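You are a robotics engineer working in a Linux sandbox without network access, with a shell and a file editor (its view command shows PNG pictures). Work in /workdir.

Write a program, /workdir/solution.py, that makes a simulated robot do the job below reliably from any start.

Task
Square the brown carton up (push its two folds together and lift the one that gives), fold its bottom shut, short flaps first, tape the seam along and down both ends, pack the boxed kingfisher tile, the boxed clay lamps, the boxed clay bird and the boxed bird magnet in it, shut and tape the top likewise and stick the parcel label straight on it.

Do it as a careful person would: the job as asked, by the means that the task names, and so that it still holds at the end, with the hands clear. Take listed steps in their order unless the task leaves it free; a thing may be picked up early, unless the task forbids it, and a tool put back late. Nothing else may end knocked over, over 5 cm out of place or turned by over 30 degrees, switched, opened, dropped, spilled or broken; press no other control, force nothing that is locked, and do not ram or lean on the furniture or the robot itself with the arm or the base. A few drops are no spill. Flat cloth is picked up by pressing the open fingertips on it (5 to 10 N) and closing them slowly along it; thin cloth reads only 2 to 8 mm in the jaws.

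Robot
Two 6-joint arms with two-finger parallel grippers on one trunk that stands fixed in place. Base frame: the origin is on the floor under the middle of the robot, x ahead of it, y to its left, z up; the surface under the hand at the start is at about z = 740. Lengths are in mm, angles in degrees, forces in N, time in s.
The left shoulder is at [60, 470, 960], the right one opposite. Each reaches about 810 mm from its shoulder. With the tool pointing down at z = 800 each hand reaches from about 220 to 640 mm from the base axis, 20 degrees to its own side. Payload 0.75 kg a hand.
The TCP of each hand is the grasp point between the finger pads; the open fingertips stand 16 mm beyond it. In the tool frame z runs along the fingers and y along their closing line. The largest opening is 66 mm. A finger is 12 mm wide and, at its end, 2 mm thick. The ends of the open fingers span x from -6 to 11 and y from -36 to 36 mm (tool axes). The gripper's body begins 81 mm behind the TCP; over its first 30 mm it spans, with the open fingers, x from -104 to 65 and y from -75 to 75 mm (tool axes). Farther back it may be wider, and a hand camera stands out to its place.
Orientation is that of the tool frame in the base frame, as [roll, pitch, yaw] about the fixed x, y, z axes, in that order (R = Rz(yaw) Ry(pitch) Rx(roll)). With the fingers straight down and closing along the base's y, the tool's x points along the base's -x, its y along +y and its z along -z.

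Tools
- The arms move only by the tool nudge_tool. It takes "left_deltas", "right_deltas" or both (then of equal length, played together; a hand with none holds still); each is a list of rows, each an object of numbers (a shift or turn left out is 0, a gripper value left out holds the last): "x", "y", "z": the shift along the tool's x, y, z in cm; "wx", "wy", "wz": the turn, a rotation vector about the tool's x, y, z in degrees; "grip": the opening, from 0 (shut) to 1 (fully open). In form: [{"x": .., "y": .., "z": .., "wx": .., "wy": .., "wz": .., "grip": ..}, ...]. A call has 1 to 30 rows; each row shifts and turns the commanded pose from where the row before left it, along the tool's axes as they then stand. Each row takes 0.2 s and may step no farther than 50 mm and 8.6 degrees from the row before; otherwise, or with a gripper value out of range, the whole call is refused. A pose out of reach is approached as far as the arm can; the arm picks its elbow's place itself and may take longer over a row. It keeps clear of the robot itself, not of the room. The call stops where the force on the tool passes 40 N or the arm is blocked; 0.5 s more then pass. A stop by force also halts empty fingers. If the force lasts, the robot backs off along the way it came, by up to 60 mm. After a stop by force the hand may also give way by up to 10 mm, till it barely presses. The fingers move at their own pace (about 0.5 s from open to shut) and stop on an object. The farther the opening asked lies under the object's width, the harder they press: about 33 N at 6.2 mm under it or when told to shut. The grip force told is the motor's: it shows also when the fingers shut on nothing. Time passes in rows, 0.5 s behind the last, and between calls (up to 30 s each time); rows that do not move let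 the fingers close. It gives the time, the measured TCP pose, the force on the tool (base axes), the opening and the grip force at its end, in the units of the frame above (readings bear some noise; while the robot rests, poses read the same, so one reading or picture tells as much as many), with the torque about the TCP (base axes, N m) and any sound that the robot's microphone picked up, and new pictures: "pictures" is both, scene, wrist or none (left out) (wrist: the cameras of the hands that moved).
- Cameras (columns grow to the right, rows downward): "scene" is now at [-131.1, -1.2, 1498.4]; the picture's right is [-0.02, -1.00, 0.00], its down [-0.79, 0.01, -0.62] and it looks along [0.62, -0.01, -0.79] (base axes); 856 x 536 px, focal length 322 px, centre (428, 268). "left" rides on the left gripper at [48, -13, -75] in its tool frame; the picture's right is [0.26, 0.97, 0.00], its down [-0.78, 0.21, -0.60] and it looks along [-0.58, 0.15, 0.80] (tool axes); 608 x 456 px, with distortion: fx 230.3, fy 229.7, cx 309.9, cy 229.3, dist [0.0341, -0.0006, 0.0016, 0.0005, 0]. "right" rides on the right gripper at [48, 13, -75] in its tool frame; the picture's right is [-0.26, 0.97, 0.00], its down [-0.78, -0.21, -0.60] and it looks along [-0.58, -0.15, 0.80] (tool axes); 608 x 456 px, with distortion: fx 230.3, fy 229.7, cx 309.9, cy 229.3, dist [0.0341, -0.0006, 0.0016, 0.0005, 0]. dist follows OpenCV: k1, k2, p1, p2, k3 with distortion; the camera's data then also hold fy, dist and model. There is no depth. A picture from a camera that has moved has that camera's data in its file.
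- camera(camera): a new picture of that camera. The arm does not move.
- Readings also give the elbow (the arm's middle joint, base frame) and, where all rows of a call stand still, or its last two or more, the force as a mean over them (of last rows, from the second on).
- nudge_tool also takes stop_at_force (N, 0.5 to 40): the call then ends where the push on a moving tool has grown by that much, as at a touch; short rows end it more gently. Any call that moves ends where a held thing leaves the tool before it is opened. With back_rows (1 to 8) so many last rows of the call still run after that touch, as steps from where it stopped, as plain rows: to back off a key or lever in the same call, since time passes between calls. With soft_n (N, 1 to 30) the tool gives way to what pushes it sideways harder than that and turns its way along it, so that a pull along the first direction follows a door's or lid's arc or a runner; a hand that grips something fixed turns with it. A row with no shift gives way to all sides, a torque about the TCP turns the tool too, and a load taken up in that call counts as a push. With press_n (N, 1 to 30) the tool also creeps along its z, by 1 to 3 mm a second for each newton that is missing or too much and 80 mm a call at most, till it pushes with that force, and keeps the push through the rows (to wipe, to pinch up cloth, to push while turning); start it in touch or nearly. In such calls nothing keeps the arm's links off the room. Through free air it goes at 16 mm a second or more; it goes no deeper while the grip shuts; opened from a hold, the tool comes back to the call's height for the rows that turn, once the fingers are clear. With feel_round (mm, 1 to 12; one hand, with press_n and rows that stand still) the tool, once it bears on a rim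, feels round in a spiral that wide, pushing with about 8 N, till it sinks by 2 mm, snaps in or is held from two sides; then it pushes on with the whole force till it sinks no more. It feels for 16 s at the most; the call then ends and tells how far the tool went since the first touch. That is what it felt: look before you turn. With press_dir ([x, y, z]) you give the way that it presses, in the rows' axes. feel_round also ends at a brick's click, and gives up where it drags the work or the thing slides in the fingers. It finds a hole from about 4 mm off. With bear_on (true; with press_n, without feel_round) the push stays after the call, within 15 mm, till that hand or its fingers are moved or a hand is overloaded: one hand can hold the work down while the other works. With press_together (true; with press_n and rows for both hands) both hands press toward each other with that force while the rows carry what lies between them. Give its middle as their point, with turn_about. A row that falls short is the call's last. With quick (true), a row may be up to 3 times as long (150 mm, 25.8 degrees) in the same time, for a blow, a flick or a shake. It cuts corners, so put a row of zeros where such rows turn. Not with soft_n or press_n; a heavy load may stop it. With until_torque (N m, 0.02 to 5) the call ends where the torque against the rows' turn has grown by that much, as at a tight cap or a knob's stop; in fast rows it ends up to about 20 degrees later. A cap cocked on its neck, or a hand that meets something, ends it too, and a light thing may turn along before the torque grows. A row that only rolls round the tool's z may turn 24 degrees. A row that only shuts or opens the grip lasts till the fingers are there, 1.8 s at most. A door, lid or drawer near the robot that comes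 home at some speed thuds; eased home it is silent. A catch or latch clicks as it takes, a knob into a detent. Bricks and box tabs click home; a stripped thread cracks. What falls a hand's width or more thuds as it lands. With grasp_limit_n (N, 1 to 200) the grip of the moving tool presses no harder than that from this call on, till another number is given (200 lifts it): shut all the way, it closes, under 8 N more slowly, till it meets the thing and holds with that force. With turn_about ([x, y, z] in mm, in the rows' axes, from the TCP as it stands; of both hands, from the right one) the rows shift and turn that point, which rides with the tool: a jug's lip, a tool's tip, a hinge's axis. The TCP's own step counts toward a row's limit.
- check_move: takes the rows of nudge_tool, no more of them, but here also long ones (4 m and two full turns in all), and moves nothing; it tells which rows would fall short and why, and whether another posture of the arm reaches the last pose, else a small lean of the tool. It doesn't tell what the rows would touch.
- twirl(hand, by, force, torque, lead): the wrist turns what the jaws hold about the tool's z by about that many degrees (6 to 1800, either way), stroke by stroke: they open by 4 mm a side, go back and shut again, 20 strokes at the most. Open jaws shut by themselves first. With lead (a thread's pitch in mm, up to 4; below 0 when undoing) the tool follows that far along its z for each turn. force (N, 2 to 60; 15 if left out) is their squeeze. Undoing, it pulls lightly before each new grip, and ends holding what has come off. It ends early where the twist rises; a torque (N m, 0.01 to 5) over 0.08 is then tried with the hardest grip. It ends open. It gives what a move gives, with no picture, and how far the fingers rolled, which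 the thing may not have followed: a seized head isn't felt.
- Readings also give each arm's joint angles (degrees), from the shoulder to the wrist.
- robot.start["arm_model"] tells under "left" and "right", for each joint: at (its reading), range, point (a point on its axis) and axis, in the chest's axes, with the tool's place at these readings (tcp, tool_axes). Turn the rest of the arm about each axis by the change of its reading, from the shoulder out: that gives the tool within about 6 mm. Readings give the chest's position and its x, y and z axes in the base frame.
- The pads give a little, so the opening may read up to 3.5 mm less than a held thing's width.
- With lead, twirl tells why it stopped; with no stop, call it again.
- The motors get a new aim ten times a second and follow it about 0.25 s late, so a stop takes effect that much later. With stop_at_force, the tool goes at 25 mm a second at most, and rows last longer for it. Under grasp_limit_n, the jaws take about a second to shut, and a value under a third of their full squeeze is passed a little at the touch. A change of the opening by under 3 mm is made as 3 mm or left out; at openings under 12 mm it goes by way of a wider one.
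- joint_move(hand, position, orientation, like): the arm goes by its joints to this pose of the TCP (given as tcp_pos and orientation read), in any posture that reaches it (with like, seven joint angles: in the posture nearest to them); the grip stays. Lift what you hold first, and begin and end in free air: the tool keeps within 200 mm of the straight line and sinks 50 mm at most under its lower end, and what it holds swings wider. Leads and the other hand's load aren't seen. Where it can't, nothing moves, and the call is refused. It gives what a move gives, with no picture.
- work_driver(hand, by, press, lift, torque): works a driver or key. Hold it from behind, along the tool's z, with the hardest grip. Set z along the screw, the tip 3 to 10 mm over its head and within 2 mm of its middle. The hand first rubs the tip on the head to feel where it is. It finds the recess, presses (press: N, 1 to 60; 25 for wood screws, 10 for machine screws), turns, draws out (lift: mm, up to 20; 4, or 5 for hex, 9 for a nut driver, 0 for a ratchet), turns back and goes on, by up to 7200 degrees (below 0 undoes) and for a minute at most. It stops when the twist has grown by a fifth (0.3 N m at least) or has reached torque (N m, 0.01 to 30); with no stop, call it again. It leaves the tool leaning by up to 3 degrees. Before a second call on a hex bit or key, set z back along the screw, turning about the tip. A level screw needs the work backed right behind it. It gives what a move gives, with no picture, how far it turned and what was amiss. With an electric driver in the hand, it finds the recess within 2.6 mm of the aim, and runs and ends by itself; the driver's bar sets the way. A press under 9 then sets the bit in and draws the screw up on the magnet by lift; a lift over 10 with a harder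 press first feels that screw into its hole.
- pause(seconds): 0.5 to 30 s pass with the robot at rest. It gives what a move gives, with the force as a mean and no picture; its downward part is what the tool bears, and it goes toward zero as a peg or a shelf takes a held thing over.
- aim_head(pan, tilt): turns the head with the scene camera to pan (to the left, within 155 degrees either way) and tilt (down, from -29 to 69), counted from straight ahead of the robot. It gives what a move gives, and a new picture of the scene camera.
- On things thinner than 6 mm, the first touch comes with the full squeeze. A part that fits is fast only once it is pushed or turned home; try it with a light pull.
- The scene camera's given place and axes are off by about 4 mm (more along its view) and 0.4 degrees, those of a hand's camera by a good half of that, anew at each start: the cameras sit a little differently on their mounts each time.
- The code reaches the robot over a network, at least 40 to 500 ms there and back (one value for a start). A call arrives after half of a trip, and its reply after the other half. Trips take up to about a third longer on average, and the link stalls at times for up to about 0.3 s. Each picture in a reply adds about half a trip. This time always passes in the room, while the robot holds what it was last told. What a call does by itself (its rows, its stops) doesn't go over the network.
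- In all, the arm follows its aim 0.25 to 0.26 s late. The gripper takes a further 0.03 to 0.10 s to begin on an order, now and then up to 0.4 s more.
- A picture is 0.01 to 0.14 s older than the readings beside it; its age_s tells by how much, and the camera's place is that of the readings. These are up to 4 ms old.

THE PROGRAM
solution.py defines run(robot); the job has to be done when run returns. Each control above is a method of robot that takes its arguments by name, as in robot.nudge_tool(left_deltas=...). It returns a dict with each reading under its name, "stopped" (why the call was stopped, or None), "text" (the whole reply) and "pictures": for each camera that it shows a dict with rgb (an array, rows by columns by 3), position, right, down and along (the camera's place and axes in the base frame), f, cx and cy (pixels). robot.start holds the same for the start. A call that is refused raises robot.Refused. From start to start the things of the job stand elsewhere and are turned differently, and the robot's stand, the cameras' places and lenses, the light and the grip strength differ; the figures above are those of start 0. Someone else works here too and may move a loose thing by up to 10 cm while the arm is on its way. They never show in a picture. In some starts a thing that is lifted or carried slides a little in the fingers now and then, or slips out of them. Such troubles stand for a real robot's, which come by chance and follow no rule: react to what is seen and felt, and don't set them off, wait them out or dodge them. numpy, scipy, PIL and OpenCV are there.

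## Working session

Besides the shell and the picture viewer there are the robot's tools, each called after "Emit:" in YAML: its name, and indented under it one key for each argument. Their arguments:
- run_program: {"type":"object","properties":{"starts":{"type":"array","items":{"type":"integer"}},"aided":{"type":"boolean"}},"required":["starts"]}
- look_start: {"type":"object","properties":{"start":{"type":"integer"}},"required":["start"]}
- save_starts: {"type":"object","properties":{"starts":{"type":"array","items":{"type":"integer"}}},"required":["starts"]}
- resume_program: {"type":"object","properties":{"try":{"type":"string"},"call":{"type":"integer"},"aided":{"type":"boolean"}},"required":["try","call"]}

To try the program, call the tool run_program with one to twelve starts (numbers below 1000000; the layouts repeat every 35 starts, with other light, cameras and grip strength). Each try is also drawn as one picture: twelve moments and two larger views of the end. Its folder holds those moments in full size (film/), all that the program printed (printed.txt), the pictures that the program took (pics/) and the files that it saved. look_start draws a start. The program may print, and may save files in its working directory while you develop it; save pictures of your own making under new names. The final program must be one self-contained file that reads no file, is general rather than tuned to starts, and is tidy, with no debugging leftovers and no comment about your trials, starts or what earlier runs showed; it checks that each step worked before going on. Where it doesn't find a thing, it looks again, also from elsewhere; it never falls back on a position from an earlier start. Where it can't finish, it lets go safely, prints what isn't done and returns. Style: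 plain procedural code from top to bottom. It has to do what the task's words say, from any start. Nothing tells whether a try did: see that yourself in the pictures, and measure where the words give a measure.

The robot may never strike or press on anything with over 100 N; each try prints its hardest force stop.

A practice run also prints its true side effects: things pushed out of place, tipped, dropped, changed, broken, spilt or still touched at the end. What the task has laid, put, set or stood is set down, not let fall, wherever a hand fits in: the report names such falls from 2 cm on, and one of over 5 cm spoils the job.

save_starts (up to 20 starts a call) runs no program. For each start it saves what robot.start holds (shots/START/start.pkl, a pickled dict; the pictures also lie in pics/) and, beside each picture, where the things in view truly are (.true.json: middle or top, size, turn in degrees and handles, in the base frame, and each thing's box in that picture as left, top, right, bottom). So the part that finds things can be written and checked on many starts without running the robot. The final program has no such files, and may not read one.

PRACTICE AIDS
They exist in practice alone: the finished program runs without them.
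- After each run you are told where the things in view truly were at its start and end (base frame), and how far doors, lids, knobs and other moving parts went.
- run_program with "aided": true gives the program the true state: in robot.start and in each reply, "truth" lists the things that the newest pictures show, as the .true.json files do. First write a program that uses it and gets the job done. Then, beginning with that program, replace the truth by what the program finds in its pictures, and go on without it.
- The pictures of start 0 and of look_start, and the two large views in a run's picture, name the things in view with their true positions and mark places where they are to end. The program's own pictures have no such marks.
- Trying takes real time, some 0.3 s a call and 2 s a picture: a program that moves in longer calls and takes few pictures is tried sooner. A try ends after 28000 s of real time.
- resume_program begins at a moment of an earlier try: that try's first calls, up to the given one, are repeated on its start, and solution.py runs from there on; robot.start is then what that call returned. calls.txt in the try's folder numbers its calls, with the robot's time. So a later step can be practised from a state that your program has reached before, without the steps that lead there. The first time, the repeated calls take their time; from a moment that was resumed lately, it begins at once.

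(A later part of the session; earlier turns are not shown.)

```bash
cd /workdir && cat src/a_core.py
```

```text
"""Square up a flat carton, tape its bottom, pack four boxed goods, tape its top and label it.

Lengths are in mm, angles in degrees, forces in N. A pose is (position, rotation matrix).
"""
import itertools
from types import SimpleNamespace

import cv2
import numpy as np
import scipy.sparse as sparse
from scipy.optimize import least_squares, minimize
from scipy.sparse.csgraph import connected_components
from scipy.spatial.transform import Rotation

X, Y, Z = np.eye(3)
HANDS = ("left", "right")
TABLE = 740.0
TIP = np.array([0, 0, 16.0])  # between the fingertips, tool axes
NOW = SimpleNamespace()       # the robot, its newest readings and what is known of the scene
ARM = {}                      # per hand: calibration, aim and command


class Failed(Exception):
    """A step did not work."""


class OutOfReach(Failed):
    """An arm cannot follow a route."""


# ---------------------------------------------------------------- geometry

def unit(v):
    v = np.asarray(v, float)
    return v / np.linalg.norm(v)


def cross(a, b):
    return np.array([a[1] * b[2] - a[2] * b[1], a[2] * b[0] - a[0] * b[2], a[0] * b[1] - a[1] * b[0]])


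def sin(a):
    return np.sin(np.radians(a))


def cos(a):
    return np.cos(np.radians(a))


def wrap(a, period=360):
    return (a + period / 2) % period - period / 2


def azimuth(v):
    return np.degrees(np.arctan2(v[1], v[0]))


def rot_y(a):
    c, s = cos(a), sin(a)
    return np.array([[c, 0, s], [0, 1, 0], [-s, 0, c]])


def rot_z(a):
    c, s = cos(a), sin(a)
    return np.array([[c, -s, 0], [s, c, 0], [0, 0, 1]])


def turn(vector):
    return Rotation.from_rotvec(vector, degrees=True).as_matrix()


def turn_of(matrix):
    return Rotation.from_matrix(matrix).as_rotvec(degrees=True)


def tool(along, x=None, y=None):
    """The tool's rotation with its fingers along a direction and its x or y near another."""
    z = unit(along)
    y = cross(z, x) if y is None else np.asarray(y, float)
    y = unit(y - z * (y @ z))
    return np.column_stack([cross(y, z), y, z])


def leaning(toward, tilt, roll=0):
    """The tool's rotation with its fingers down and its body leaning by `tilt` toward a level direction."""
    return tool(-toward * sin(tilt) - Z * cos(tilt), x=toward * cos(tilt) - Z * sin(tilt)) @ rot_z(roll)


def at(point, rotation, own=TIP):
    """The pose that brings the tool's point `own` to `point`."""
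    return np.asarray(point, float) - rotation @ own, rotation


# ---------------------------------------------------------------- the arms

SHOULDER = {"left": np.array([60.0, 470, 960]), "right": np.array([60.0, -470, 960])}
MIRROR = {"left": -1, "right": 1}
UPPER_ARM, ELBOW_SET, FOREARM, WRIST_TO_TCP = 305.85, 11.23, 300.0, 199.7
JOINT_LOW = np.array([-175, -104, 18, -175, -105, -175.0])
JOINT_HIGH = np.array([175, 70, 178, 175, 126, 175.0])
FRICTION = np.array([0.12, 0.5, 0.1, 0.13, 0.12, 0.15])  # lag of each joint, degrees
FRICTION_PER_LOAD = 0.075                                # further lag per N m
SAG = np.array([0, 0.17, 0.09, 0.5, 0.25, 0])            # degrees per N m of the arm's weight
GIVE = np.array([0.35, 0.235, 0.155, 0.85, 0.45, 1.5])   # degrees per N m of outer load
PLATFORM = (175.0, 833.0)                                # its front edge and its top
BODY = np.array([[-5, y, -95, 30] for y in (-55, 0, 55)]  # balls that cover the hand: x, y, z, radius
                + [[-88, 0, -122, 32], [52, 0, -87, 24], [0, 0, -150, 40], [0, 0, -200, 45]], float)


def links(hand, q):
    """TCP pose, elbow, wrist centre and joint axes for joint angles q."""
    s = MIRROR[hand]
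    base = rot_z(s * q[0])
    elbow = SHOULDER[hand] + base @ rot_y(q[1] + ELBOW_SET)[:, 2] * UPPER_ARM
    fore = base @ rot_y(q[1] + q[2])
    wrist = elbow + fore[:, 2] * FOREARM
    rolled = fore @ rot_z(s * q[3])
    rotation = rolled @ rot_y(q[4]) @ rot_z(s * q[5])
    axes = np.array([s * Z, base[:, 1], base[:, 1], s * fore[:, 2], rolled[:, 1], s * rotation[:, 2]])
    return wrist + rotation[:, 2] * WRIST_TO_TCP, rotation, elbow, wrist, axes


def forward(hand, q):
    return links(hand, q)[:2]


def inverse(hand, pose):
    """Both wrist postures that reach the pose; none if it is too far."""
    s = MIRROR[hand]
    w = pose[0] - pose[1][:, 2] * WRIST_TO_TCP - SHOULDER[hand]
    c = (w @ w - UPPER_ARM ** 2 - FOREARM ** 2) / (2 * UPPER_ARM * FOREARM)
    if abs(c) > 1:
        return []
    bend = np.degrees(np.arccos(c))
    lean = np.degrees(np.arctan2(np.hypot(w[0], w[1]), w[2]) - np.arctan2(FOREARM * sin(bend), UPPER_ARM + FOREARM * c))
    m = (rot_z(azimuth(w)) @ rot_y(lean + bend)).T @ pose[1]
    q4, q5, q6 = azimuth(m[:, 2]), np.degrees(np.arccos(np.clip(m[2, 2], -1, 1))), azimuth([-m[2, 0], m[2, 1]])
    arm = [s * azimuth(w), lean - ELBOW_SET, bend + ELBOW_SET]
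    return [np.array(arm + [s * q4, q5, s * q6]), np.array(arm + [s * wrap(q4 + 180), -q5, s * wrap(q6 + 180)])]


def nearest(hand, pose, near):
    options = [near + wrap(q - near) for q in inverse(hand, pose)]
    return min(options, key=lambda q: np.abs(q - near).sum(), default=None)


def margin(q):
    return -99 if q is None else np.minimum(q - JOINT_LOW, JOINT_HIGH - q).min()


def headroom(hand, q):
    """How far the gripper's body, its cameras and the wrist stay clear of the robot's platform."""
    p, rotation = forward(hand, q)
    points = p + BODY[:, :3] @ rotation.T
    ahead, above = points[:, 0] - PLATFORM[0], points[:, 2] - PLATFORM[1]
    return (np.hypot(np.maximum(ahead, 0), np.maximum(above, 0)) + np.minimum(np.maximum(ahead, above), 0) - BODY[:, 3]).min()


def command_for(hand, q, way, push):
    """The pose to ask for so that the soft joints come to q while the tool exerts `push`."""
    arm = ARM[hand]
    p, rotation, elbow, wrist, axes = links(hand, q)
    pivots = np.array([SHOULDER[hand], SHOULDER[hand], elbow, wrist, wrist, wrist])

    def torque(point, force):
        return (np.cross(point - pivots, force) * axes).sum(1) / 1000

    weight = (torque((SHOULDER[hand] + elbow) / 2, -7.85 * Z) * (np.arange(6) < 2)
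              + torque((elbow + wrist) / 2, -7.85 * Z) * (np.arange(6) < 3)
              + torque(wrist + 90 * rotation[:, 2], -8.8 * Z))
    outer = torque(p + rotation @ arm.load_at, -arm.load * Z) + torque(p + rotation @ arm.push_at, -push)
    lag = way * (FRICTION + FRICTION_PER_LOAD * np.abs(weight + outer))
    return q - arm.offset + lag - SAG * weight - GIVE * outer + arm.trim


def call(name, **arguments):
    try:
        reply = getattr(NOW.robot, name)(**arguments)
    except NOW.robot.Refused as refusal:
        raise Failed("the robot refused a move: " + str(refusal)) from None
    NOW.read = {key: value for key, value in NOW.read.items() if "mean" not in key}
    NOW.read.update({key: value for key, value in reply.items() if key != "pictures"})
    return reply


def joints_read(hand):
    return np.delete(np.array(NOW.read[hand + "_joint angles"], float), 2)


def pose_read(hand):
    rotation = Rotation.from_euler("xyz", NOW.read[hand + "_orientation"], degrees=True).as_matrix()
    return np.array(NOW.read[hand + "_tcp_pos"], float), rotation


def joints(hand):
    """The true joint angles, refined by the finer pose reading."""
    rough = joints_read(hand)
    fine = nearest(hand, pose_read(hand), rough)
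    if fine is None or np.abs(fine - rough).max() > 0.5:
        fine = rough
    return fine + ARM[hand].offset


def where(hand, own=None):
    """The true pose of the tool, or the true place of one of its points."""
    p, rotation = forward(hand, joints(hand))
    return (p, rotation) if own is None else p + rotation @ own


def aim(hand):
    return forward(hand, ARM[hand].q)


def shifted(hand, by):
    p, rotation = aim(hand)
    return p + by, rotation


def force(hand):
    return np.array(NOW.read.get(hand + "_mean force") or NOW.read[hand + "_contact_force"], float)


def opening(hand):
    return NOW.read[hand + "_grip_width"]


def rebase(hand):
    """Take the place where the hand is as its aim and command, as the robot does after a stop."""
    arm = ARM[hand]
    arm.q, arm.command = joints(hand), pose_read(hand)
    arm.way, arm.trim, arm.push, arm.adrift = np.zeros(6), np.zeros(6), np.zeros(3), True


def play(paths, grip=None, push=None, rest=2, **options):
    """Run the hands along equally long lists of joint angles. True unless the robot stopped them."""
    commands = {}
    for hand, path in paths.items():
        arm = ARM[hand]
        before, after = arm.push, np.asarray((push or {}).get(hand, arm.push), float)
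        commands[hand] = [arm.command]
        for k, q in enumerate(path):
            step = q - arm.q
            arm.way = np.clip(arm.way + step / 0.1, -1, 1)
            arm.trim = arm.trim * np.exp(-np.abs(step) / 12)
            arm.q, arm.push = q, before + (after - before) * (k + 1) / len(path)
            commands[hand].append(forward(hand, command_for(hand, q, arm.way, arm.push)))
        arm.command = commands[hand][-1]
    rows = {hand: [] for hand in paths}
    for k in range(len(commands[hand]) - 1):
        steps = {h: (c[k][1].T @ (c[k + 1][0] - c[k][0]), turn_of(c[k][1].T @ c[k + 1][1])) for h, c in commands.items()}
        parts = 1 + int(max(max(np.linalg.norm(s) / 49, np.linalg.norm(w) / 8.5) for s, w in steps.values()))
        for h, (s, w) in steps.items():
            for i in range(parts):
                values = np.r_[turn(w * i / parts).T @ s / parts / 10, w / parts]
                rows[h].append(dict(zip(("x", "y", "z", "wx", "wy", "wz"), map(float, values))))
    for hand in rows:
        rows[hand] += [{} for _ in range(rest)]
        if grip and hand in grip:
            rows[hand][0]["grip"] = float(np.clip(grip[hand] / 66, 0, 1))
    for first in range(0, len(rows[hand]), 30):
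        reply = call("nudge_tool", **{h + "_deltas": r[first:first + 30] for h, r in rows.items()}, **options)
        NOW.stop = reply["stopped"] or ("short" if "out of reach" in reply["text"] else None)
        if NOW.stop:
            for h in paths:
                rebase(h)
            return False
    return True


def trace(routes, speed, spin, starts=None):
    """Joint paths that lead the hands together on straight lines through their poses; None if out of reach."""
    routes = {h: r if isinstance(r, list) else [r] for h, r in routes.items()}
    paths = {h: [starts[h] if starts else ARM[h].q] for h in routes}
    for k in range(max(map(len, routes.values()))):
        legs = {}
        for h, route in routes.items():
            (p, rotation), goal = forward(h, paths[h][-1]), route[min(k, len(route) - 1)]
            legs[h] = p, rotation, goal[0] - p, turn_of(rotation.T @ goal[1])
        count = max(1, int(np.ceil(5 * max(max(np.linalg.norm(s) / speed, np.linalg.norm(w) / spin) for _, _, s, w in legs.values()) - 0.05)))
        for h, (p, rotation, s, w) in legs.items():
            for share in np.arange(1, count + 1) / count:
                q = nearest(h, (p + s * share, rotation @ turn(w * share)), paths[h][-1])
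                if margin(q) < min(0, margin(paths[h][0])):
                    return None
                paths[h].append(q)
    return {h: path[1:] for h, path in paths.items()}


def by_hand(left, right):
    return {hand: value for hand, value in zip(HANDS, (left, right)) if value is not None}


def go(left=None, right=None, speed=150, spin=35, **options):
    """Move along straight lines through a pose or a list of poses for each hand."""
    paths = trace(by_hand(left, right), speed, spin)
    if paths is None:
        raise OutOfReach("a pose is out of reach")
    if not play(paths, **options):
        raise Failed("a move was stopped: " + NOW.stop)


def both(routes, first, last=None, **options):
    """Move both hands to one pose of their routes, or along a stretch of them."""
    go(*[routes[hand][first] if last is None else routes[hand][first:last] for hand in HANDS], **options)


def posture(hand, pose):
    """The joint angles for a pose, with the forearm rolled least; None if out of reach."""
    return min((q for q in inverse(hand, pose) if margin(q) > 2), key=lambda q: abs(q[3]), default=None)


def hand_clearance(pose, width, points):
    """How clear a gripper, with its fingers, cameras and wrist, stays of points."""
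    parts = [([-5, 0, -95.5], [30, 75, 14.5]), ([-85, 0, -122], [25, 22, 23]), ([52, 0, -87], [13, 28, 13]), ([0, 0, -175], [42, 42, 65])]
    for near, far in ((0, 8), (8, 18), (18, 30), (30, 44), (44, 61), (61, 97)):
        back = (near + far) / 2
        thick = min(2 + 0.38 * back, 25)
        parts += [([0, side * (width + thick) / 2, 16 - back], [min(6 + 0.29 * back, 27), thick / 2, (far - near) / 2]) for side in (-1, 1)]
    middles, halves = np.array(parts).transpose(1, 0, 2)
    local = (points - pose[0]) @ pose[1]
    local = local[np.linalg.norm(local + Z * 100, axis=1) < 180]
    return outside(local[:, None], (middles, np.eye(3), halves)).min(initial=40)


def room(hand, poses, clear_of=np.zeros((0, 3))):
    """What is left to joint limits, a straight wrist, the platform and given points on the way through poses; and the first joint angles."""
    found = [(-99, None)]
    for first in inverse(hand, poses[0]):
        path = trace({hand: list(poses)}, 200, 60, {hand: first})
        if path and min(abs(q[4]) for q in path[hand]) < 14:
            path = trace({hand: list(poses)}, 40, 15, {hand: first})
        if path:
            spare = min(min(margin(q), abs(q[4]), headroom(hand, q), hand_clearance(forward(hand, q), 0, clear_of) + 4) for q in path[hand] + [first])
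            found.append((spare - abs(first[3]) / 1000, first))
    return max(found, key=lambda item: item[0])


def roomiest(hand, options, route, enough=22, **more):
    """The first option whose route has room enough, else the best one: its route, first joint angles and the option."""
    best = (3, None, None)
    for option in options:
        spare, first = room(hand, route(option), **more)
        if spare > best[0]:
            best = spare, first, option
        if spare >= enough:
            break
    if best[1] is None:
        raise OutOfReach("a pose is out of reach")
    return route(best[2]), best[1], best[2]


def glide(goals, **options):
    """Move evenly by the joints to the angles given per hand."""
    count = 1
    for hand, q in goals.items():
        poses = [forward(hand, ARM[hand].q + (q - ARM[hand].q) * share) for share in np.linspace(0, 1, 9)]
        for a, b in zip(poses, poses[1:]):
            count = max(count, 8 * np.linalg.norm(a[0] - b[0]) / 44, np.linalg.norm(turn_of(a[1].T @ b[1])))
        count = max(count, np.abs(q - ARM[hand].q).max() / 11)
    shares = np.linspace(0, 1, int(np.ceil(count)) + 1)[1:]
    done = play({h: [ARM[h].q + (q - ARM[h].q) * share for share in shares] for h, q in goals.items()}, **options)
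    if not done and NOW.stop != "short":
        raise Failed("a move was stopped: " + NOW.stop)
    for hand, q in goals.items():
        if not done or np.abs(joints(hand) - q).max() > 12:
            anchor(hand, q)


def swing(left=None, right=None, **options):
    """Move by the joints through free air. Rows cannot pass a straight wrist, so a short joint move does."""
    goals = by_hand(left, right)
    for hand in goals:
        if ARM[hand].adrift:
            anchor(hand, ARM[hand].q)
    straight = {h: ARM[h].q + (q - ARM[h].q) * ARM[h].q[4] / (ARM[h].q[4] - q[4]) for h, q in goals.items() if ARM[h].q[4] * q[4] < 0}
    if straight:
        bend = {hand: np.eye(6)[4] * 13 * np.sign(goals[hand][4]) for hand in straight}
        glide({h: straight[h] - bend[h] if h in straight else (ARM[h].q + q) / 2 for h, q in goals.items()}, **options)
        for hand in straight:
            anchor(hand, straight[hand] + bend[hand])
    glide(goals, **options)


def balls(hand, q, width):
    """Middles and radii of balls that cover fingers, gripper and forearm."""
    p, rotation, elbow, wrist, _ = links(hand, q)
    fingers = [[0, side * (width / 2 + out), z, radius] for side in (-1, 1) for out, z, radius in ((0, 10, 8), (4, -10, 15), (8, -35, 22), (10, -62, 27))]
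    own = np.vstack([fingers, BODY])
    forearm = wrist + np.outer(np.linspace(0.2, 1, 5), elbow - wrist)
    return np.vstack([p + own[:, :3] @ rotation.T, forearm]), np.r_[own[:, 3], [45] * 5]


def outside(points, block):
    """How far points lie outside a block given as (middle, axes, half sizes); below zero within it."""
    over = np.abs((points - block[0]) @ block[1]) - block[2]
    return np.linalg.norm(np.maximum(over, 0), axis=-1) + np.minimum(over.max(-1), 0)


def clearances(postures, blocks):
    """For joint angles of both arms: how clear each is of each block, and how clear they are of each other."""
    (a, a_size), (b, b_size) = [balls(hand, postures[hand], opening(hand)) for hand in HANDS]
    apart = (np.linalg.norm(a[:, None] - b, axis=2) - a_size[:, None] - b_size).min()
    return np.array([apart - 15] + [(outside(p, block) - size).min() for p, size in ((a, a_size), (b, b_size)) for block in blocks])


def rise(*hands, by=80):
    """Stop pushing and draw hands up and back along their fingers, or raise the arms where that is out of reach."""
    for hand in hands:
        ARM[hand].push = ARM[hand].push * 0
        try:
            go(**{hand: shifted(hand, (Z - aim(hand)[1][:, 2] / 2) * by)}, speed=80)
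        except Failed:
            play({hand: list(np.linspace(ARM[hand].q, np.maximum(ARM[hand].q - np.eye(6)[1] * by / 7, JOINT_LOW), 7))})


def travel(left=None, right=None, **options):
    """Move to joint angles by a way that keeps clear of the things on the table, raising the arms as need be."""
    goals, blocks = by_hand(left, right), obstacles()
    start = {hand: ARM[hand].q for hand in HANDS}
    end = {**start, **goals}
    needed = np.minimum(20, np.minimum(clearances(start, blocks), clearances(end, blocks)) - 2)

    def aside(postures, up, out):
        return {h: np.maximum(q - [out, up, 0, 0, 0, 0], JOINT_LOW + 5) if h in goals else q for h, q in postures.items()}

    best = (-np.inf, None)
    detours = [(0, 0), (12, 0), (0, 14), (12, 14), (25, 0), (25, 25), (40, 15)]
    for first, last in sorted(((a, b) for a in detours for b in detours), key=lambda pair: np.sum(pair)):
        stops = [start] + [aside(start, *first)] * any(first) + [aside(end, *last)] * any(last) + [end]
        spare = min((clearances({h: a[h] + (b[h] - a[h]) * share for h in HANDS}, blocks) - needed).min()
                    for a, b in zip(stops, stops[1:])
                    for share in np.linspace(0, 1, 3 + int(max(np.abs(a[h] - b[h]).max() for h in HANDS) / 7)))
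        if spare > best[0] + 1:
            best = spare, stops
        if spare >= 0:
            break
    for stop in best[1][1:]:
        swing(*[stop[h] if h in goals else None for h in HANDS], rest=2 if stop is end else 0, **options)


def miss(hand, own=TIP):
    """How far a point of the tool lies from its aim."""
    p, rotation = aim(hand)
    return where(hand, own) - p - rotation @ own


def settle(*hands, within=1.0, own=TIP, along=1):
    """In free air, trim the commands till the tools are at their aims, or are so along an axis."""
    for _ in range(3):
        off = [h for h in hands if np.linalg.norm(miss(h, own) * along) > within and np.linalg.norm(force(h)) < 13]
        if not off:
            break
        for hand in off:
            arm = ARM[hand]
            rest = np.clip(arm.q - joints(hand), -1.5, 1.5)
            matters = np.abs(rest) > 0.06
            arm.way = np.where(matters, np.sign(rest), arm.way)
            arm.trim = arm.trim + rest * matters * 0.9
        play({h: [ARM[h].q] for h in off}, rest=1)


def jaws(limit=200, **widths):
    """Open or shut the grippers to so many mm, pressing no harder than the limit."""
    rows = {h + "_deltas": [{"grip": float(np.clip(w / 66, 0, 1))}, {}] for h, w in widths.items()}
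    call("nudge_tool", grasp_limit_n=limit, **rows)


def anchor(hand, q):
    """Send the arm to joint angles by an absolute command, so that the command is known exactly."""
    arm = ARM[hand]
    arm.way = np.where(np.abs(q - arm.q) > 0.3, np.sign(q - arm.q), arm.way)
    arm.q, arm.trim, arm.push, arm.adrift = q, np.zeros(6), np.zeros(3), False
    asked = command_for(hand, q, arm.way, arm.push)
    arm.command = forward(hand, asked)
    angles = Rotation.from_matrix(arm.command[1]).as_euler("xyz", degrees=True)
    reply = call("joint_move", hand=hand, position=arm.command[0].tolist(), orientation=angles.tolist(),
                 like=np.insert(asked, 2, 0).tolist())
    if reply["stopped"]:
        rebase(hand)


def wake(robot):
    NOW.robot, NOW.read = robot, {key: value for key, value in robot.start.items() if key != "pictures"}
    for hand in HANDS:
        ARM[hand] = SimpleNamespace(offset=np.zeros(6), holds=None, load=0.0, load_at=np.zeros(3), push_at=TIP)
        rebase(hand)
```

```bash
cd /workdir && cat src/c_scene.py src/f_run.py dev/aided.py
```

```text
# ---------------------------------------------------------------- the things

LONG, WIDE, FLAP = 106.75, 76.75, 76.0  # from the carton's middle to its walls' middle planes; a flap's length
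STANCES = {"sleeve": (True, 78.5, 0), "bottom up": (False, 126.5, 0),  # lying, height of the middle, angle of the far flaps
           "on its side": (True, 78.5, 90), "upright": (False, 52.25, 90)}
GUN_GRIP, GUN_ROLLER = np.array([-38, -17, -9.0]), np.array([141.5, -50.5, 0])  # gun axes: x to its head, z up as it lies
GUN_WEIGHT, GUN_WEIGHT_AT = 3.8, np.array([15, -7, 0.0])
BOARD = TABLE + 12
FOLD_EDGE = 8.6  # height of the flat carton's right fold over the table
GOODS = {"kingfisher tile": SimpleNamespace(size=(85, 54, 26), colour="teal", place=(-60, 0)),  # place: along and across the carton
         "clay lamps": SimpleNamespace(size=(96, 50, 30), colour="red", place=(62, 0)),
         "clay bird": SimpleNamespace(size=(62, 42, 36), colour="yellow", place=(0, -35)),
         "bird magnet": SimpleNamespace(size=(58, 46, 22), colour="white", place=(0, 35))}


def carton_state(place, az, stance, shear=90.0):
    """The carton over a place. Its long side e heads to az; flaps: right, left, far, near, 90 when shut."""
    return SimpleNamespace(middle=np.r_[place[:2], TABLE], az=az, stance=stance, shear=shear, flaps=np.zeros(4))


def sleeve():
    """Of the lying carton: the middle of the wall on the table, the way to its right and the way from the robot."""
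    e = rot_z(NOW.box.az) @ X
    return NOW.box.middle, e, cross(Z, e)


def lid():
    """Of the standing carton: the middle of its shut top, the way along the seam and the way across."""
    middle, e, m = sleeve()
    return middle + Z * (STANCES[NOW.box.stance][1] + 52.25), e, m


def carton_faces(box):
    """The corners of the four walls, the four near flaps and the four far flaps."""
    lying, height, far = STANCES[box.stance]
    side = 2 * WIDE * np.array([cos(box.shear), sin(box.shear), 0])
    a = -X * LONG - (Y * WIDE if lying else side / 2)
    b = a + 2 * X * LONG
    walls, flaps = [], [[], []]
    for k, (p, q) in enumerate(((b, b + side), (a + side, a), (b + side, a + side), (a, b))):
        along, hinge = unit(q - p), 46.5 if k < 2 else 50.5
        walls.append([p - Z * hinge, q - Z * hinge, q + Z * hinge, p + Z * hinge])
        for found, end, angle in zip(flaps, (Z, -Z), (box.flaps[k], far)):
            base, reach = [p + along * 3 + end * hinge, q - along * 3 + end * hinge], FLAP * (end * cos(angle) + cross(Z, along) * sin(angle))
            found.append(base + [base[1] + reach, base[0] + reach])
    return np.array(walls + flaps[0] + flaps[1]) @ (rot_z(box.az) @ turn(X * 90 * lying)).T + box.middle + Z * height


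def good_state(name, place, az, way=0):
    """A good resting at a place on its bottom, top, side or end, with its sizes as it lies."""
    length, width, height = GOODS[name].size
    size = np.array([(length, width, height), (length, width, height), (length, height, width), (width, height, length)][way], float)
    return SimpleNamespace(middle=place + Z * size[2] / 2, az=az, way=way, size=size, colour=GOODS[name].colour)


def good_faces(good):
    """The corners of a good's top and of its four sides."""
    ring = np.array([[1, 1], [-1, 1], [-1, -1], [1, -1], [1, 1]])
    faces = [[[*p, 1] for p in ring[:4]]] + [[[*p, -1], [*q, -1], [*q, 1], [*p, 1]] for p, q in zip(ring, ring[1:])]
    return np.array(faces) * good.size / 2 @ rot_z(good.az).T + good.middle


def oblong(x0, x1, y0, y1, z):
    return np.array([[x0, y0, z], [x1, y0, z], [x1, y1, z], [x0, y1, z]], float)


def disc(x, y, z, radius):
    return np.array([[x + radius * cos(a), y + radius * sin(a), z] for a in range(0, 360, 18)])


def dotted(faces, step=7):
    """Points all over four-cornered faces."""
    points = []
    for a, b, _, d in faces:
        u, v = [np.linspace(0, 1, 2 + int(np.linalg.norm(corner - a) / step)) for corner in (b, d)]
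        points.append((a + u[:, None, None] * (b - a) + v[:, None] * (d - a)).reshape(-1, 3))
    return np.vstack(points)


def loose_points(but=None):
    """Points all over the gun, the feeder and the goods on the table."""
    gun = np.vstack([disc(39, 7.5, 28, radius) for radius in (20, 40, 55)] + [disc(143.5, -52.5, 25, 14), dotted([oblong(-151, -22, -27, -7, 15)])])
    feeder = dotted([oblong(-25, 86, -59, 59, 0), oblong(-57, -25, -38, 38, 0)], 12)
    return np.vstack([thing.middle + points @ rot_z(thing.az).T for thing, points in ((NOW.gun, gun), (NOW.label, feeder))]
                     + [dotted(good_faces(good)) for name, good in NOW.goods.items() if name != but])


def obstacles():
    """Blocks to keep clear of: the low things on the table, the leaflet behind the carton's first place, the carton."""
    axes = rot_z(NOW.box.az)
    corners = carton_faces(NOW.box).reshape(-1, 3) @ axes
    low, high = corners.min(0), corners.max(0) + Z * 30 * (ARM["left"].holds is not None)
    return [(np.array([0, 0, TABLE]), np.eye(3), np.array([2000, 2000, 95])),
            (np.r_[NOW.origin + [400, -75], TABLE], np.eye(3), np.array([200, 320, 270])),
            (axes @ (low + high) / 2, axes, (high - low) / 2)]


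def work_place():
    """A free place between the boards, where the flat carton lay, that both hands reach well."""
    x, y = NOW.origin
    return np.array([max(x - 115, 355), np.clip(20, y - 150, y + 8)])


def roll_place():
    """Where the low hands pass between the things on either side."""
    return np.array([max(NOW.origin[0] - 92, 360), NOW.origin[1] - 8])


def pack_place():
    """As far from the goods as the left hand reaches."""
    return np.array([work_place()[0], np.clip(0, NOW.origin[1] - 150, NOW.origin[1] - 5)])


def tape_place():
    """The place and the heading at which the carton stands aslant for the gun, clear of both boards."""
    y = NOW.origin[1]
    az = np.interp(y, [150, 206], [-33, -39])
    return np.array([386, np.clip(0, y - 261 - LONG * sin(az) + WIDE * cos(az), y - 8)]), az


# ---------------------------------------------------------------- the job

def square_up():
    if NOW.box.stance == "sleeve":
        pinned = NOW.box.shear < 10
        if pinned:
            open_carton()
        stand_carton(pinned)


def turn_over():
    if NOW.box.stance == "bottom up":
        roll_carton("on its side")
    if NOW.box.stance == "on its side":
        roll_carton("upright")
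    if NOW.box.stance != "upright":
        raise Failed("the carton did not turn over")


def open_top():
    if min(NOW.box.flaps[:2]) > -20:
        shift_carton(pack_place(), -90, 0.6)
    splay_flaps()


def label_parcel():
    if ARM["right"].holds is None:
        take_label()
    stick_label()


def check_label():
    if not label_is_straight():
        raise Failed("the label does not lie straight on the top")


def recover():
    """After a mishap: see what the hands still hold, draw them clear, put the gun back, and find the things again."""
    left, right, tips = ARM["left"], ARM["right"], {hand: where(hand, TIP) for hand in HANDS}
    good = left.holds if left.holds and not holds_good(left.holds) else None
    gun = right.holds == "gun" and opening("right") < 15
    for hand, lost in zip(HANDS, (good, gun)):
        if lost:
            ARM[hand].holds, ARM[hand].load = None, 0.0
        if ARM[hand].holds is None and opening(hand) > 1:
            jaws(**{hand: opening(hand) + 20})
    rise(*HANDS)
    if right.holds == "gun":
        return_gun()
    if good:
        find_fallen(good, tips["left"])
    if gun:
        find_fallen_gun(tips["right"])
    if hasattr(NOW, "goods"):
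        find_carton_anew([hand for hand in HANDS if ARM[hand].holds is None])


def attempt(step, *arguments):
    """Do a step. If it goes wrong, recover and take it up from what is seen then."""
    for tries_left in (3, 2, 1, 0):
        try:
            return step(*arguments)
        except Failed as reason:
            log("MISHAP", reason);trouble()  # DEV
            if not tries_left:
                raise
            recover()


def let_go():
    """Lay what the hands hold back where it was taken."""
    for hand in HANDS:
        try:
            rise(hand)
            if ARM[hand].holds == "gun":
                return_gun()
            elif ARM[hand].holds:
                over, there = ARM[hand].taken
                travel(**{hand: over})
                go(**{hand: there}, speed=50)
                jaws(**{hand: opening(hand) + 10})
                rise(hand)
        except Failed as reason:
            print("The", hand, "hand could not be cleared:", reason)


JOB = ([("find the things", lambda: find_all(survey())), ("square the carton up", square_up), ("fold the bottom shut", fold_flaps),
        ("tape the bottom", lambda: tape_seam(roll_place())), ("turn the carton over", turn_over), ("open the top", open_top)]
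       + [("pack the boxed " + name, pack, name) for name in GOODS]
       + [("fold the top shut", fold_flaps), ("tape the top", lambda: tape_seam(work_place())), ("stick the label on", label_parcel)])


def run(robot):
    wake(robot)
    undone = [name for name, *_ in JOB]
    try:
        for name, *step in JOB:
            attempt(*step)
            undone.remove(name)
        check_label()
    except Failed as reason:
        print("Stopped:", reason)
        print("Not done:", ", ".join(undone or ["stick the label on straight"]))
        let_go()
exec(open('/workdir/dev/h.py').read());exec(open('/workdir/dev/rep.py').read())
import traceback
NAMES='survey stand foldB tapeB roll splay pack0 pack1 pack2 pack3 foldT tapeT label check'.split()
def steps(first='survey',last='check'):
    J=JOB+[('check',check_label)]
    for n,(_,*step) in list(zip(NAMES,J))[NAMES.index(first):NAMES.index(last)+1]:
        try: attempt(*step) if n!='check' else check_label()
        except Exception as x:
            print('FAILED in',n,'call',NOW.n,repr(x),[(a.name,a.lineno) for a in traceback.extract_tb(x.__traceback__)][-4:]);peek();return
        ck(n)
```

```bash
cd /workdir && cat tmp/tp.py; cat dev/rep.py; cat dev/h.py; cat runs/073_start61/log.txt | cut -c1-220 | tail -40
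```

```text
# trace of tape passes in the carton's frame: roller along/across/up, push along, true carton shift, true roller
import sys,pickle
exec(open('/workdir/dev/h.py').read())
f=open('/workdir/runs/%s/states.pkl'%sys.argv[1],'rb');S={}
try:
  while True: n,d,A=pickle.load(f);S[n]=d,A
except EOFError: pass
np.set_printoptions(precision=0);c0=None;a,b=map(int,sys.argv[2:4]);last=None
for n in sorted(S):
    NOW.__dict__.update(S[n][0]);ARM.update(S[n][1])
    if not a<=n<=b or ARM['right'].load<3: continue
    top,e,m=lid();M=np.array([-e,m,Z]);r=M@(where('right',ARM['right'].push_at)-top);A=M@(aim('right')[0]+aim('right')[1]@ARM['right'].push_at-top)
    if np.abs(r).max()>175 or last is not None and np.abs(r-last).max()<.3: continue
    last=r;t=NOW.T['brown carton'];g=NOW.T['blue tape gun'];s=''
    if t['n']==n:
        c=M@(np.array(t['centre'])-top);c0=c if c0 is None else c0;s+=' C %s %.0f %.0f'%(c-c0,wrap(t['yaw']-NOW.box.az,90),t['tilt'])
    if g['n']==n:
        u=unit(np.array(g['centre'])-np.array(g['handles'][0]));s+=' G %s'%(M@(np.array(g['centre'])-where('right',NOW.held.middle)))
    print((str(n)+' aim %s is %s F %s g%.0f'%(A,r,M@force('right'),opening('right'))+s).replace('.','').replace('  ',' '))
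# dev reports: compare vision with truth (if aided), dump views for offline work
import inspect
def log(*a):
    with open('log.txt','a') as f: print('%3d'%NOW.n,*a,file=f)
def dump(kind,V,**extra):
    out=[]
    for i,v in enumerate(V):
        f='v%03d_%d_%s.png'%(NOW.n,i,v.name);cv2.imwrite(f,v.rgb[:,:,::-1]);w=SimpleNamespace(**{k:x for k,x in vars(v).items() if k not in('hsv','free','layers')});w.rgb=f;out.append(w)
    with open('looks.pkl','ab') as f: pickle.dump(dict(n=NOW.n,kind=kind,views=out,truth=copy.deepcopy(NOW.T),prior=copy.deepcopy({k:getattr(NOW,k,None) for k in('box','gun','held','packed','goods','label','origin','pinch')}),**extra),f)
def fresh(n):
    t=NOW.T.get(n);return t if t and t['n']>NOW.n-4 else None
def report(thing,match=None):
    st=[f.function for f in inspect.stack()[1:4]];who=[f for f in st if f.startswith(('find_','check_'))][0]
    if match is None:
        sh=lambda n:n[13:].replace(' bottom flap','B').replace(' top flap','T').replace('front','f').replace('back','b').replace('left','l').replace('right','r').replace(' wall','W')
        return log('   flaps',thing.flaps,' '.join('%s=%.0f'%(sh(n),t['now']) for n,t in sorted(NOW.T.items()) if 'now' in t and fresh(n) and abs(t['now'])>1.5 and n[13:] not in('back wall','right wall')))
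    (p,R),q=match;az=azimuth(R[:,0]);name=None
    if hasattr(thing,'stance'): name='brown carton'
    else:
        c=[(np.linalg.norm(np.array(t['centre'])-p),n) for n,t in NOW.T.items() if 'centre' in t and n.startswith(('boxed','blue tape','parcel')) or n=='brown carton']
        if c: name=min(c)[1]
    t=NOW.T.get(name);err=''
    if t:
        c=np.array(t['centre'],float)
        if getattr(thing,'stance','') in('bottom up','upright'): m=rot_z(t['yaw']+90)@X;c=min((c+s*m*WIDE for s in(1,-1)),key=lambda x:np.linalg.norm((x-p)[:2]))
        err='%s err %s %.1f tilt %.0f%s'%(name[-6:],(p-c)[:2],wrap(az-t['yaw'],90),t['tilt'],'' if fresh(name) else ' stale')
    log(who,getattr(thing,'stance',''),'sh%d'%thing.shear if hasattr(thing,'shear') else '','w %.2f (%.2f)'%(worth(match),q[0]),'at',p[:2].astype(int),'%.0f'%az,'moved',(p-thing.middle)[:2].round().astype(int),'%.0f'%wrap(az-thing.az),err)
    if who!='find_all': dump(who,NOW.views,thing=copy.deepcopy(thing),match=match)
def report_gun(found):
    s='';T=fresh('blue tape gun')
    if T:
        p,R=where('right');w=R.T@(np.array(T['centre'])-np.array(T['handles'][0]));s='true %.1f'%azimuth(w[[0,2]])
    log('held gun w %.2f pitch %.1f'%(found,gun_pitch()),s,'grip',-NOW.held.axes.T@NOW.held.middle,'g',opening('right'));dump('held gun',NOW.views)
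def report_good(name,grip,seen,found):
    log('held',name,'w %.2f'%found,'slid',seen[0]-grip[0],turn_of(grip[1].T@seen[1]),'g',opening('left'));dump('held good',NOW.views,name=name,grip=list(grip))
def report_label(match,across,off):
    t=fresh('parcel label');p,R=where('right');log('held label w %.2f twist %.1f aside %.1f'%(worth(match),np.degrees(np.arcsin(match[0][1][:,0]@across)),off@across),'err',t and (match[0][0]-np.array(t['centre']),t['yaw'],t['tilt']),'box az %.1f'%NOW.box.az);dump('held label',NOW.views)
def trouble():
    import traceback
    x=sys.exc_info()[1];print('\n%d MISHAP'%NOW.n,x,[(a.name,a.lineno) for a in traceback.extract_tb(x.__traceback__) if 'e_steps' in a.filename][-2:])
_find_all=find_all
def find_all(views):
    dump('survey',views);log('calib px %.2f n %d'%(NOW.calibration[0],len(NOW.calibration[1])),[NOW.error[h][6:] for h in HANDS]);NOW.calibration=None;_find_all(views)
# dev harness: loads src/*.py into this namespace, logs calls, saves state for resume
import glob as _g, pickle, os, sys, time, copy
for _f in sorted(_g.glob('/workdir/src/*.py')): exec(compile(open(_f).read(),_f,'exec'))
np.set_printoptions(precision=1,suppress=True,linewidth=220)
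_call=call;_play=play
VERB=[False]
def _save():
    d={k:v for k,v in NOW.__dict__.items() if k not in('robot','views')}
    with open('states.pkl','ab') as f: pickle.dump((NOW.n,d,ARM),f)
def call(name,**k):
    r=_call(name,**k);NOW.n+=1
    for t in r.get('truth',[]) or []: NOW.T[t['name']]=dict(t,n=NOW.n)
    NOW.read.pop('truth',None)
    if 'out of reach' in r['text']: print('%3d'%NOW.n,'SHORT',[l for l in r['text'].split('\n') if 'out of reach' in l])
    if 'sound' in r['text'].lower() and VERB[0]: print([l for l in r['text'].split('\n') if 'sound' in l.lower()])
    if r.get('stopped'): print('%3d'%NOW.n,'STOPPED',r['stopped'][:150])
    if name!='nudge_tool': _save()
    return r
def play(paths,**k):
    ok=_play(paths,**k);_save()
    if VERB[0]: print('%3d'%NOW.n,' | '.join('%s tip %s miss %s F %s g %.1f'%(h[0],where(h,ARM[h].push_at),miss(h,ARM[h].push_at),force(h),opening(h)) for h in paths))
    return ok
_jaws=jaws
def jaws(*a,**k):
    _jaws(*a,**k);_save()
def begin(robot,resume=None):
    wake(robot);NOW.n=0;NOW.T={t['name']:dict(t,n=0) for t in robot.start.get('truth',[]) or []}
    NOW.read.pop('truth',None);NOW.read.pop('arm_model',None)
    if resume:
        f=open('/workdir/runs/%s/states.pkl'%resume[0],'rb');got=None
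        try:
            while True:
                d=pickle.load(f)
                if d[0]==resume[1]: got=d
        except EOFError: pass
        NOW.__dict__.update(got[1]);ARM.update(got[2]);_save()
        for a in ARM.values(): a.__dict__.setdefault('holds',None)
        for k,v in dict(edge_height=8.6,gun_place=None,packed={}).items(): NOW.__dict__.setdefault(k,v)
        for k,g in list(getattr(NOW,'goods',{}).items()):
            if not hasattr(g,'way'): NOW.goods[k]=good_state(k,np.r_[g.middle[:2],BOARD],g.az)
def ck(name=''):
    _save();print('%s:%d'%(name,NOW.n),end=' ');log('== CK',name,'t',NOW.read['time'])
def peek(cam='scene'):
    r=call('camera',camera=cam);T=r.get('truth',[]) or []
    sh=lambda n:n.replace('brown carton ','').replace(' bottom flap','B').replace(' top flap','T').replace('front','f').replace('back','b').replace('left','l').replace('right','r').replace(' wall','W')
    print('%3d'%NOW.n,'LOOK',cam[0],' '.join('%s=%g'%(sh(t['name']),t['now']) for t in sorted(T,key=lambda t:t['name']) if 'now' in t and abs(t['now'])>0.5),*['C %s yaw %g tilt %g'%(np.array(t['centre']).astype(int),t['yaw'],t['tilt']) for t in T if t['name']=='brown carton'])
    return r['pictures'][cam]
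def known(st):
    off={1:([-.17,-.18,.33,.58,-.76,-2.51],[-.28,.16,-.02,.76,-.75,1.62]),7:([.23,-.41,.49,.01,-2.1,-2.93],[-.73,.25,-.22,1.34,-.15,-.79])}[st]
    for h,o in zip(HANDS,off): ARM[h].offset=np.array(o);rebase(h)
 28 find_all sleeve sh2 w 0.65 (0.40) at [466 175] -78 moved [16 75] 12 carton err [-1.5  0.2] -0.2 tilt 0
 28 find_all   w 0.75 (0.57) at [ 456 -171] 0 moved [-10   4] 0 pe gun err [-3.1  3.8] 1.3 tilt 0
 28 find_all   w 0.69 (0.47) at [ 462 -306] -1 moved [-4 -2] -1  label err [-2.1  1.6] -0.1 tilt 0
 28 find_all   w 0.73 (0.58) at [346 510] -9 moved [-120   45] -9 r tile err [-3.   1.5] -1.0 tilt 0
 28 find_all   w 0.80 (0.60) at [572 378] -4 moved [106 -86] -4  lamps err [-1.5  2.8] 1.3 tilt 0
 28 find_all   w 0.66 (0.55) at [434 448] 166 moved [-32 -17] 166 y bird err [-2.9  1.2] 0.1 tilt 0
 28 find_all   w 0.66 (0.50) at [340 385] -138 moved [-126  -80] -138 magnet err [-2.9  0. ] 0.6 tilt 0
 28 == CK survey t 36.2
 33 find_flat sleeve sh2 w 0.67 (0.42) at [466 178] -78 moved [0 3] 1 carton err [-1.5  3.2] 0.4 tilt 0
 41 find_flat sleeve sh2 w 0.69 (0.44) at [496 164] -99 moved [ 38 -13] -7 carton err [-1.   2.8] 0.8 tilt 0
 46 find_flat sleeve sh2 w 0.65 (0.41) at [495 163] -99 moved [ 0 -1] 0 carton err [-1.5  1.8] 0.8 tilt 0
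 48 table 2.4 1.8 20 -35 22.34 13.95
 53 edge off 0.3 s360.9
 60 span 360.2 -> 355.0 push 22
 72 find_sleeve sleeve sh89 w 0.53 (0.31) at [493 160] -97 moved [-1 -1] 2 carton err [-1.3  0.8] 0.9 tilt 0
 82 find_sleeve sleeve sh89 w 0.55 (0.31) at [492 155] -97 moved [-1  4] 0 carton err [-3.   1.2] 0.3 tilt 0
 96 find_stood bottom up sh86 w 0.63 (0.40) at [385  27] -87 moved [30  3] 3 carton err [-0.7 -1.9] 0.6 tilt 90
 96 == CK stand t 177.3
100 find_carton bottom up sh86 w 0.58 (0.35) at [386  26] -87 moved [ 1 -1] 0 carton err [ 0.3 -2.9] 0.7 tilt 90
108 find_carton bottom up sh87 w 0.61 (0.40) at [386  26] -86 moved [0 0] 1 carton err [-0.7  0.1] 1.6 tilt 90
108    flaps [84.  85.5  0.   0. ] lB=90 lW=89 rB=87
112 find_carton bottom up sh87 w 0.56 (0.35) at [383  27] -87 moved [-3  0] -0 carton err [-3.7  0.6] 1.0 tilt 90
121 find_carton bottom up sh87 w 0.56 (0.37) at [384  32] -83 moved [2 5] 4 carton err [-2.8  0.3] 0.6 tilt 90
121    flaps [84.  85.5 49.5 51. ] bB=53 fB=53 fT=3 lB=90 lW=88 rB=88
121 == CK foldB t 254.3
126 find_carton bottom up sh87 w 0.59 (0.39) at [387  29] -84 moved [ 2 -2] -1 carton err [-0.3 -2.2] 0.1 tilt 90
135 find_carton bottom up sh87 w 0.55 (0.34) at [388  42] -36 moved [2 4] 0 carton err [-2.1  1.8] 0.5 tilt 90
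140 find_carton bottom up sh87 w 0.55 (0.33) at [384  44] -36 moved [-4  2] -1 carton err [-5.6  3.8] -0.3 tilt 90
148 find_gun   w 0.73 (0.51) at [ 458 -171] -0 moved [2 0] -0 pe gun err [-1.6  3.8] 1.0 tilt 0
163 held gun w 0.65 pitch 0.4 true -0.3 grip [-33.9 -17.9  -5.7] g 21.7
166 find_carton bottom up sh87 w 0.57 (0.34) at [393  38] -35 moved [ 8 -6] 1 carton err [ 3.9 -1.7] 0.7 tilt 90
204 held gun w 0.59 pitch 40.2 true 42.1 grip [-64.4 -20.7 -18.1] g 18.9
219 find_carton bottom up sh87 w 0.64 (0.42) at [298 209] 2 moved [-95 171] 37 carton err [1.8 0.7] -0.0 tilt 90
219 MISHAP a pose is out of reach
227 find_carton_anew bottom up sh87 w 0.67 (0.44) at [298 209] 2 moved [0 0] 0 carton err [1.8 1.1] 0.1 tilt 90
227 MISHAP a pose is out of reach
235 find_carton_anew bottom up sh87 w 0.66 (0.44) at [298 210] 2 moved [0 0] 0 carton err [2.1 1.4] 0.2 tilt 90
235 MISHAP a pose is out of reach
243 find_carton_anew bottom up sh87 w 0.66 (0.43) at [298 210] 2 moved [0 0] 0 carton err [1.8 1.4] 0.2 tilt 90
243 MISHAP a pose is out of reach
```

```bash
cd /workdir && python3 tmp/tp.py 073_start61 160 205; echo; python3 tmp/tp.py 073_start48 170 240 | tail -22
```

```text
167 aim [-132  -0 -45] is [-133  -2 -49] F [ 0 0 -2] g22 C [0 0 0] -1 90 G [-2 -1 -4]
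168 aim [-132  -0 -45] is [-132  1 -43] F [-1 0 -7] g22 C [0 0 0] -1 90 G [-2 -1 -5]
169 aim [-132  -0 -45] is [-133  -1 -45] F [-4 6 -5] g22 C [0 0 0] -1 90 G [-2 -1 -4]
170 aim [-120  -0 -45] is [-115  1 -50] F [-8 6 -7] g22 C [0 0 0] -1 90 G [-3 -0 -4]
171 aim [-120  -0 -45] is [-105  2 -50] F [-10  5 -7] g23 C [0 0 0] -1 90 G [-4 0 -5]
172 aim [-120  -0 -24] is [-102  2 -26] F [-5 -0 -8] g23 C [0 0 0] -1 90 G [-5 0 -7]
173 aim [-121  -0  -2] is [-102  3  -4] F [-5 -0 -8] g23 C [0 0 0] -1 90 G [-6 1 -7]
174 aim [-123  0  0] is [-123  -0  -2] F [-0 -0 -8] g22 C [0 0 0] -1 90 G [-1 2 -7]
175 aim [-100  -0  24] is [-100  0  19] F [-3 7 -6] g22 C [0 0 0] -1 90 G [-2 2 -8]
176 aim [-100  0  12] is [-110  -0  12] F [-5 5 2] g22 C [0 0 0] -1 90 G [-2 2 -7]
177 aim [-10 -0 12] is [-62  2 23] F [-14  2  9] g26 C [0 0 0] -1 90 G [-13  3 -3]
178 aim [-10 -0 12] is [-14 -3 13] F [-0 1 -2] g22 C [98 9 0] 4 90 G [ -1  5 -14]
179 aim [-10 -0 12] is [-13 -4 12] F [-1 -0 -2] g22 C [98 9 0] 4 90 G [ -0  5 -14]
180 aim [-10 -0 12] is [-14 -4 11] F [-1 -0 -2] g22 C [98 8 1] 4 90 G [ -0  5 -14]
181 aim [103 -0 12] is [76 -2 -8] F [-7 -3 -4] g27 C [116 38 10] 15 91 G [-18  6 -13]
182 aim [103 -0 18] is [80 2 8] F [-6 -2 -7] g27 C [118 39 14] 16 91 G [-18  5 -13]
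183 aim [129 -0 -0] is [95 5 15] F [-14 -4 -0] g23 C [140 74 20] 38 93 G [-24  7  0]
184 aim [121 -0 -0] is [88 5 13] F [ 2 6 -3] g23 C [138 75 15] 38 93 G [-24  8 -1]
185 aim [121 -0 -0] is [77 7 10] F [ 2 6 -4] g22 C [135 77  6] 38 90 G [-25  7 -6]
186 aim [120  0 -22] is [72 7 -9] F [-2 0 2] g22 C [134 82  2] 38 90 G [-24  7 -6]
187 aim [120 -0 -44] is [ 73  9 -19] F [2 3 6] g23 C [133 82  0] 38 90 G [-25  8 -5]
188 aim [121  0 -48] is [ 80  7 -25] F [-6 10 -2] g24 C [134 82  1] 37 90 G [-25  8 -3]
189 aim [129  0 -48] is [102 10 -21] F [-1 6 2] g26 C [134 83  0] 38 90 G [-24  9 -9]
190 aim [ 0 0 70] is [ 1 -0 65] F [ 0 0 -7] g20 C [126 100  0] 37 90 G [ -4  6 -27]
191 aim [ 0 0 70] is [ 1 0 67] F [ 0 1 -7] g20 C [126 100  0] 37 90 G [ -5  6 -28]
192 aim [ 0 0 70] is [ 0 1 68] F [ 0 2 -6] g20 C [126 100  0] 37 90 G [ -4  6 -27]

178 aim [-120  -0 -45] is [-105  5 -48] F [-10  5 -6] g24 C [0 0 0] 0 90 G [-0 -7 -2]
179 aim [-120  -0 -24] is [-104  4 -27] F [-5 -0 -8] g24 C [0 0 1] 0 90 G [-1 -7 -2]
180 aim [-120  0  -2] is [-103  5  -3] F [-5 0 -8] g24 C [0 0 1] 0 90 G [-1 -7 -1]
181 aim [-123  -0  0] is [-124  1  1] F [ 1 -0 -7] g23 C [0 0 1] 0 90 G [ 5 -7 -1]
182 aim [-100  -0  24] is [-102  0  21] F [-3 6 -6] g22 C [0 0 1] 0 90 G [ 6 -7 -2]
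183 aim [-100  0  12] is [-99 -0 13] F [-4 5 2] g22 C [0 0 0] 0 90 G [ 6 -7 -3]
184 aim [-10 -0 12] is [-10  0 11] F [-3 5 1] g22 C [0 0 0] 0 90 G [ 7 -7 -3]
185 aim [-10 -0 12] is [-8 -0 12] F [-1 5 1] g22 C [ 2 -0 0] -1 90 G [ 7 -7 -3]
186 aim [-10 -0 12] is [-8 -1 11] F [-1 4 1] g22 C [ 2 -1 0] -1 90 G [ 7 -6 -3]
187 aim [-10 -0 12] is [-7 -2 11] F [-1 3 1] g22 C [ 2 -4 0] -1 90 G [ 8 -6 -2]
188 aim [103 -0 12] is [101 -2  8] F [ 0 -1 -3] g22 C [ 2 -4 0] -1 90 G [ 8 -5 -3]
189 aim [103 -0 18] is [102  1 13] F [ 0 0 -7] g22 C [ 2 -4 0] -1 90 G [ 7 -6 -3]
190 aim [129  0 -0] is [128 -1 -3] F [-3 -4 -3] g22 C [ 2 -4 0] -1 90 G [ 0 -3 -3]
191 aim [121  0 -0] is [115 -0 -5] F [ 9 6 -6] g22 C [ 2 -4 0] -1 90 G [ 0 -4 -4]
192 aim [121  0 -0] is [104  3 -6] F [ 9 5 -6] g24 C [ 2 -4 0] -1 90 G [ 1 -4 -9]
193 aim [120 -0 -22] is [102  0 -30] F [ 6 1 -2] g24 C [ 2 -5 0] -1 90 G [ 1 -4 -9]
194 aim [120  0 -44] is [100  1 -51] F [ 5 1 -2] g24 C [ 2 -5 0] -1 90 G [ 3 -4 -9]
195 aim [122  0 -48] is [120 -0 -56] F [ 3 4 -7] g24 C [ 2 -5 0] -1 90 G [ 3 -3 -9]
196 aim [129  0 -48] is [131 -2 -54] F [ 3 6 -6] g24 C [ 2 -5 0] -1 90 G [ 8 -4 -8]
197 aim [ 0 -0 70] is [ 4 1 68] F [ 1 -4 -6] g22 C [ 2 -5 0] -1 90 G [ 5 -6 -6]
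198 aim [ 0 -0 70] is [ 3 2 68] F [ 0 -5 -5] g22 C [ 2 -2 0] -1 90 G [ 6 -6 -6]
199 aim [ 0 -0 70] is [ 3 2 69] F [ 1 -4 -5] g22 C [ 2 -2 0] -1 90 G [ 5 -5 -6]
```

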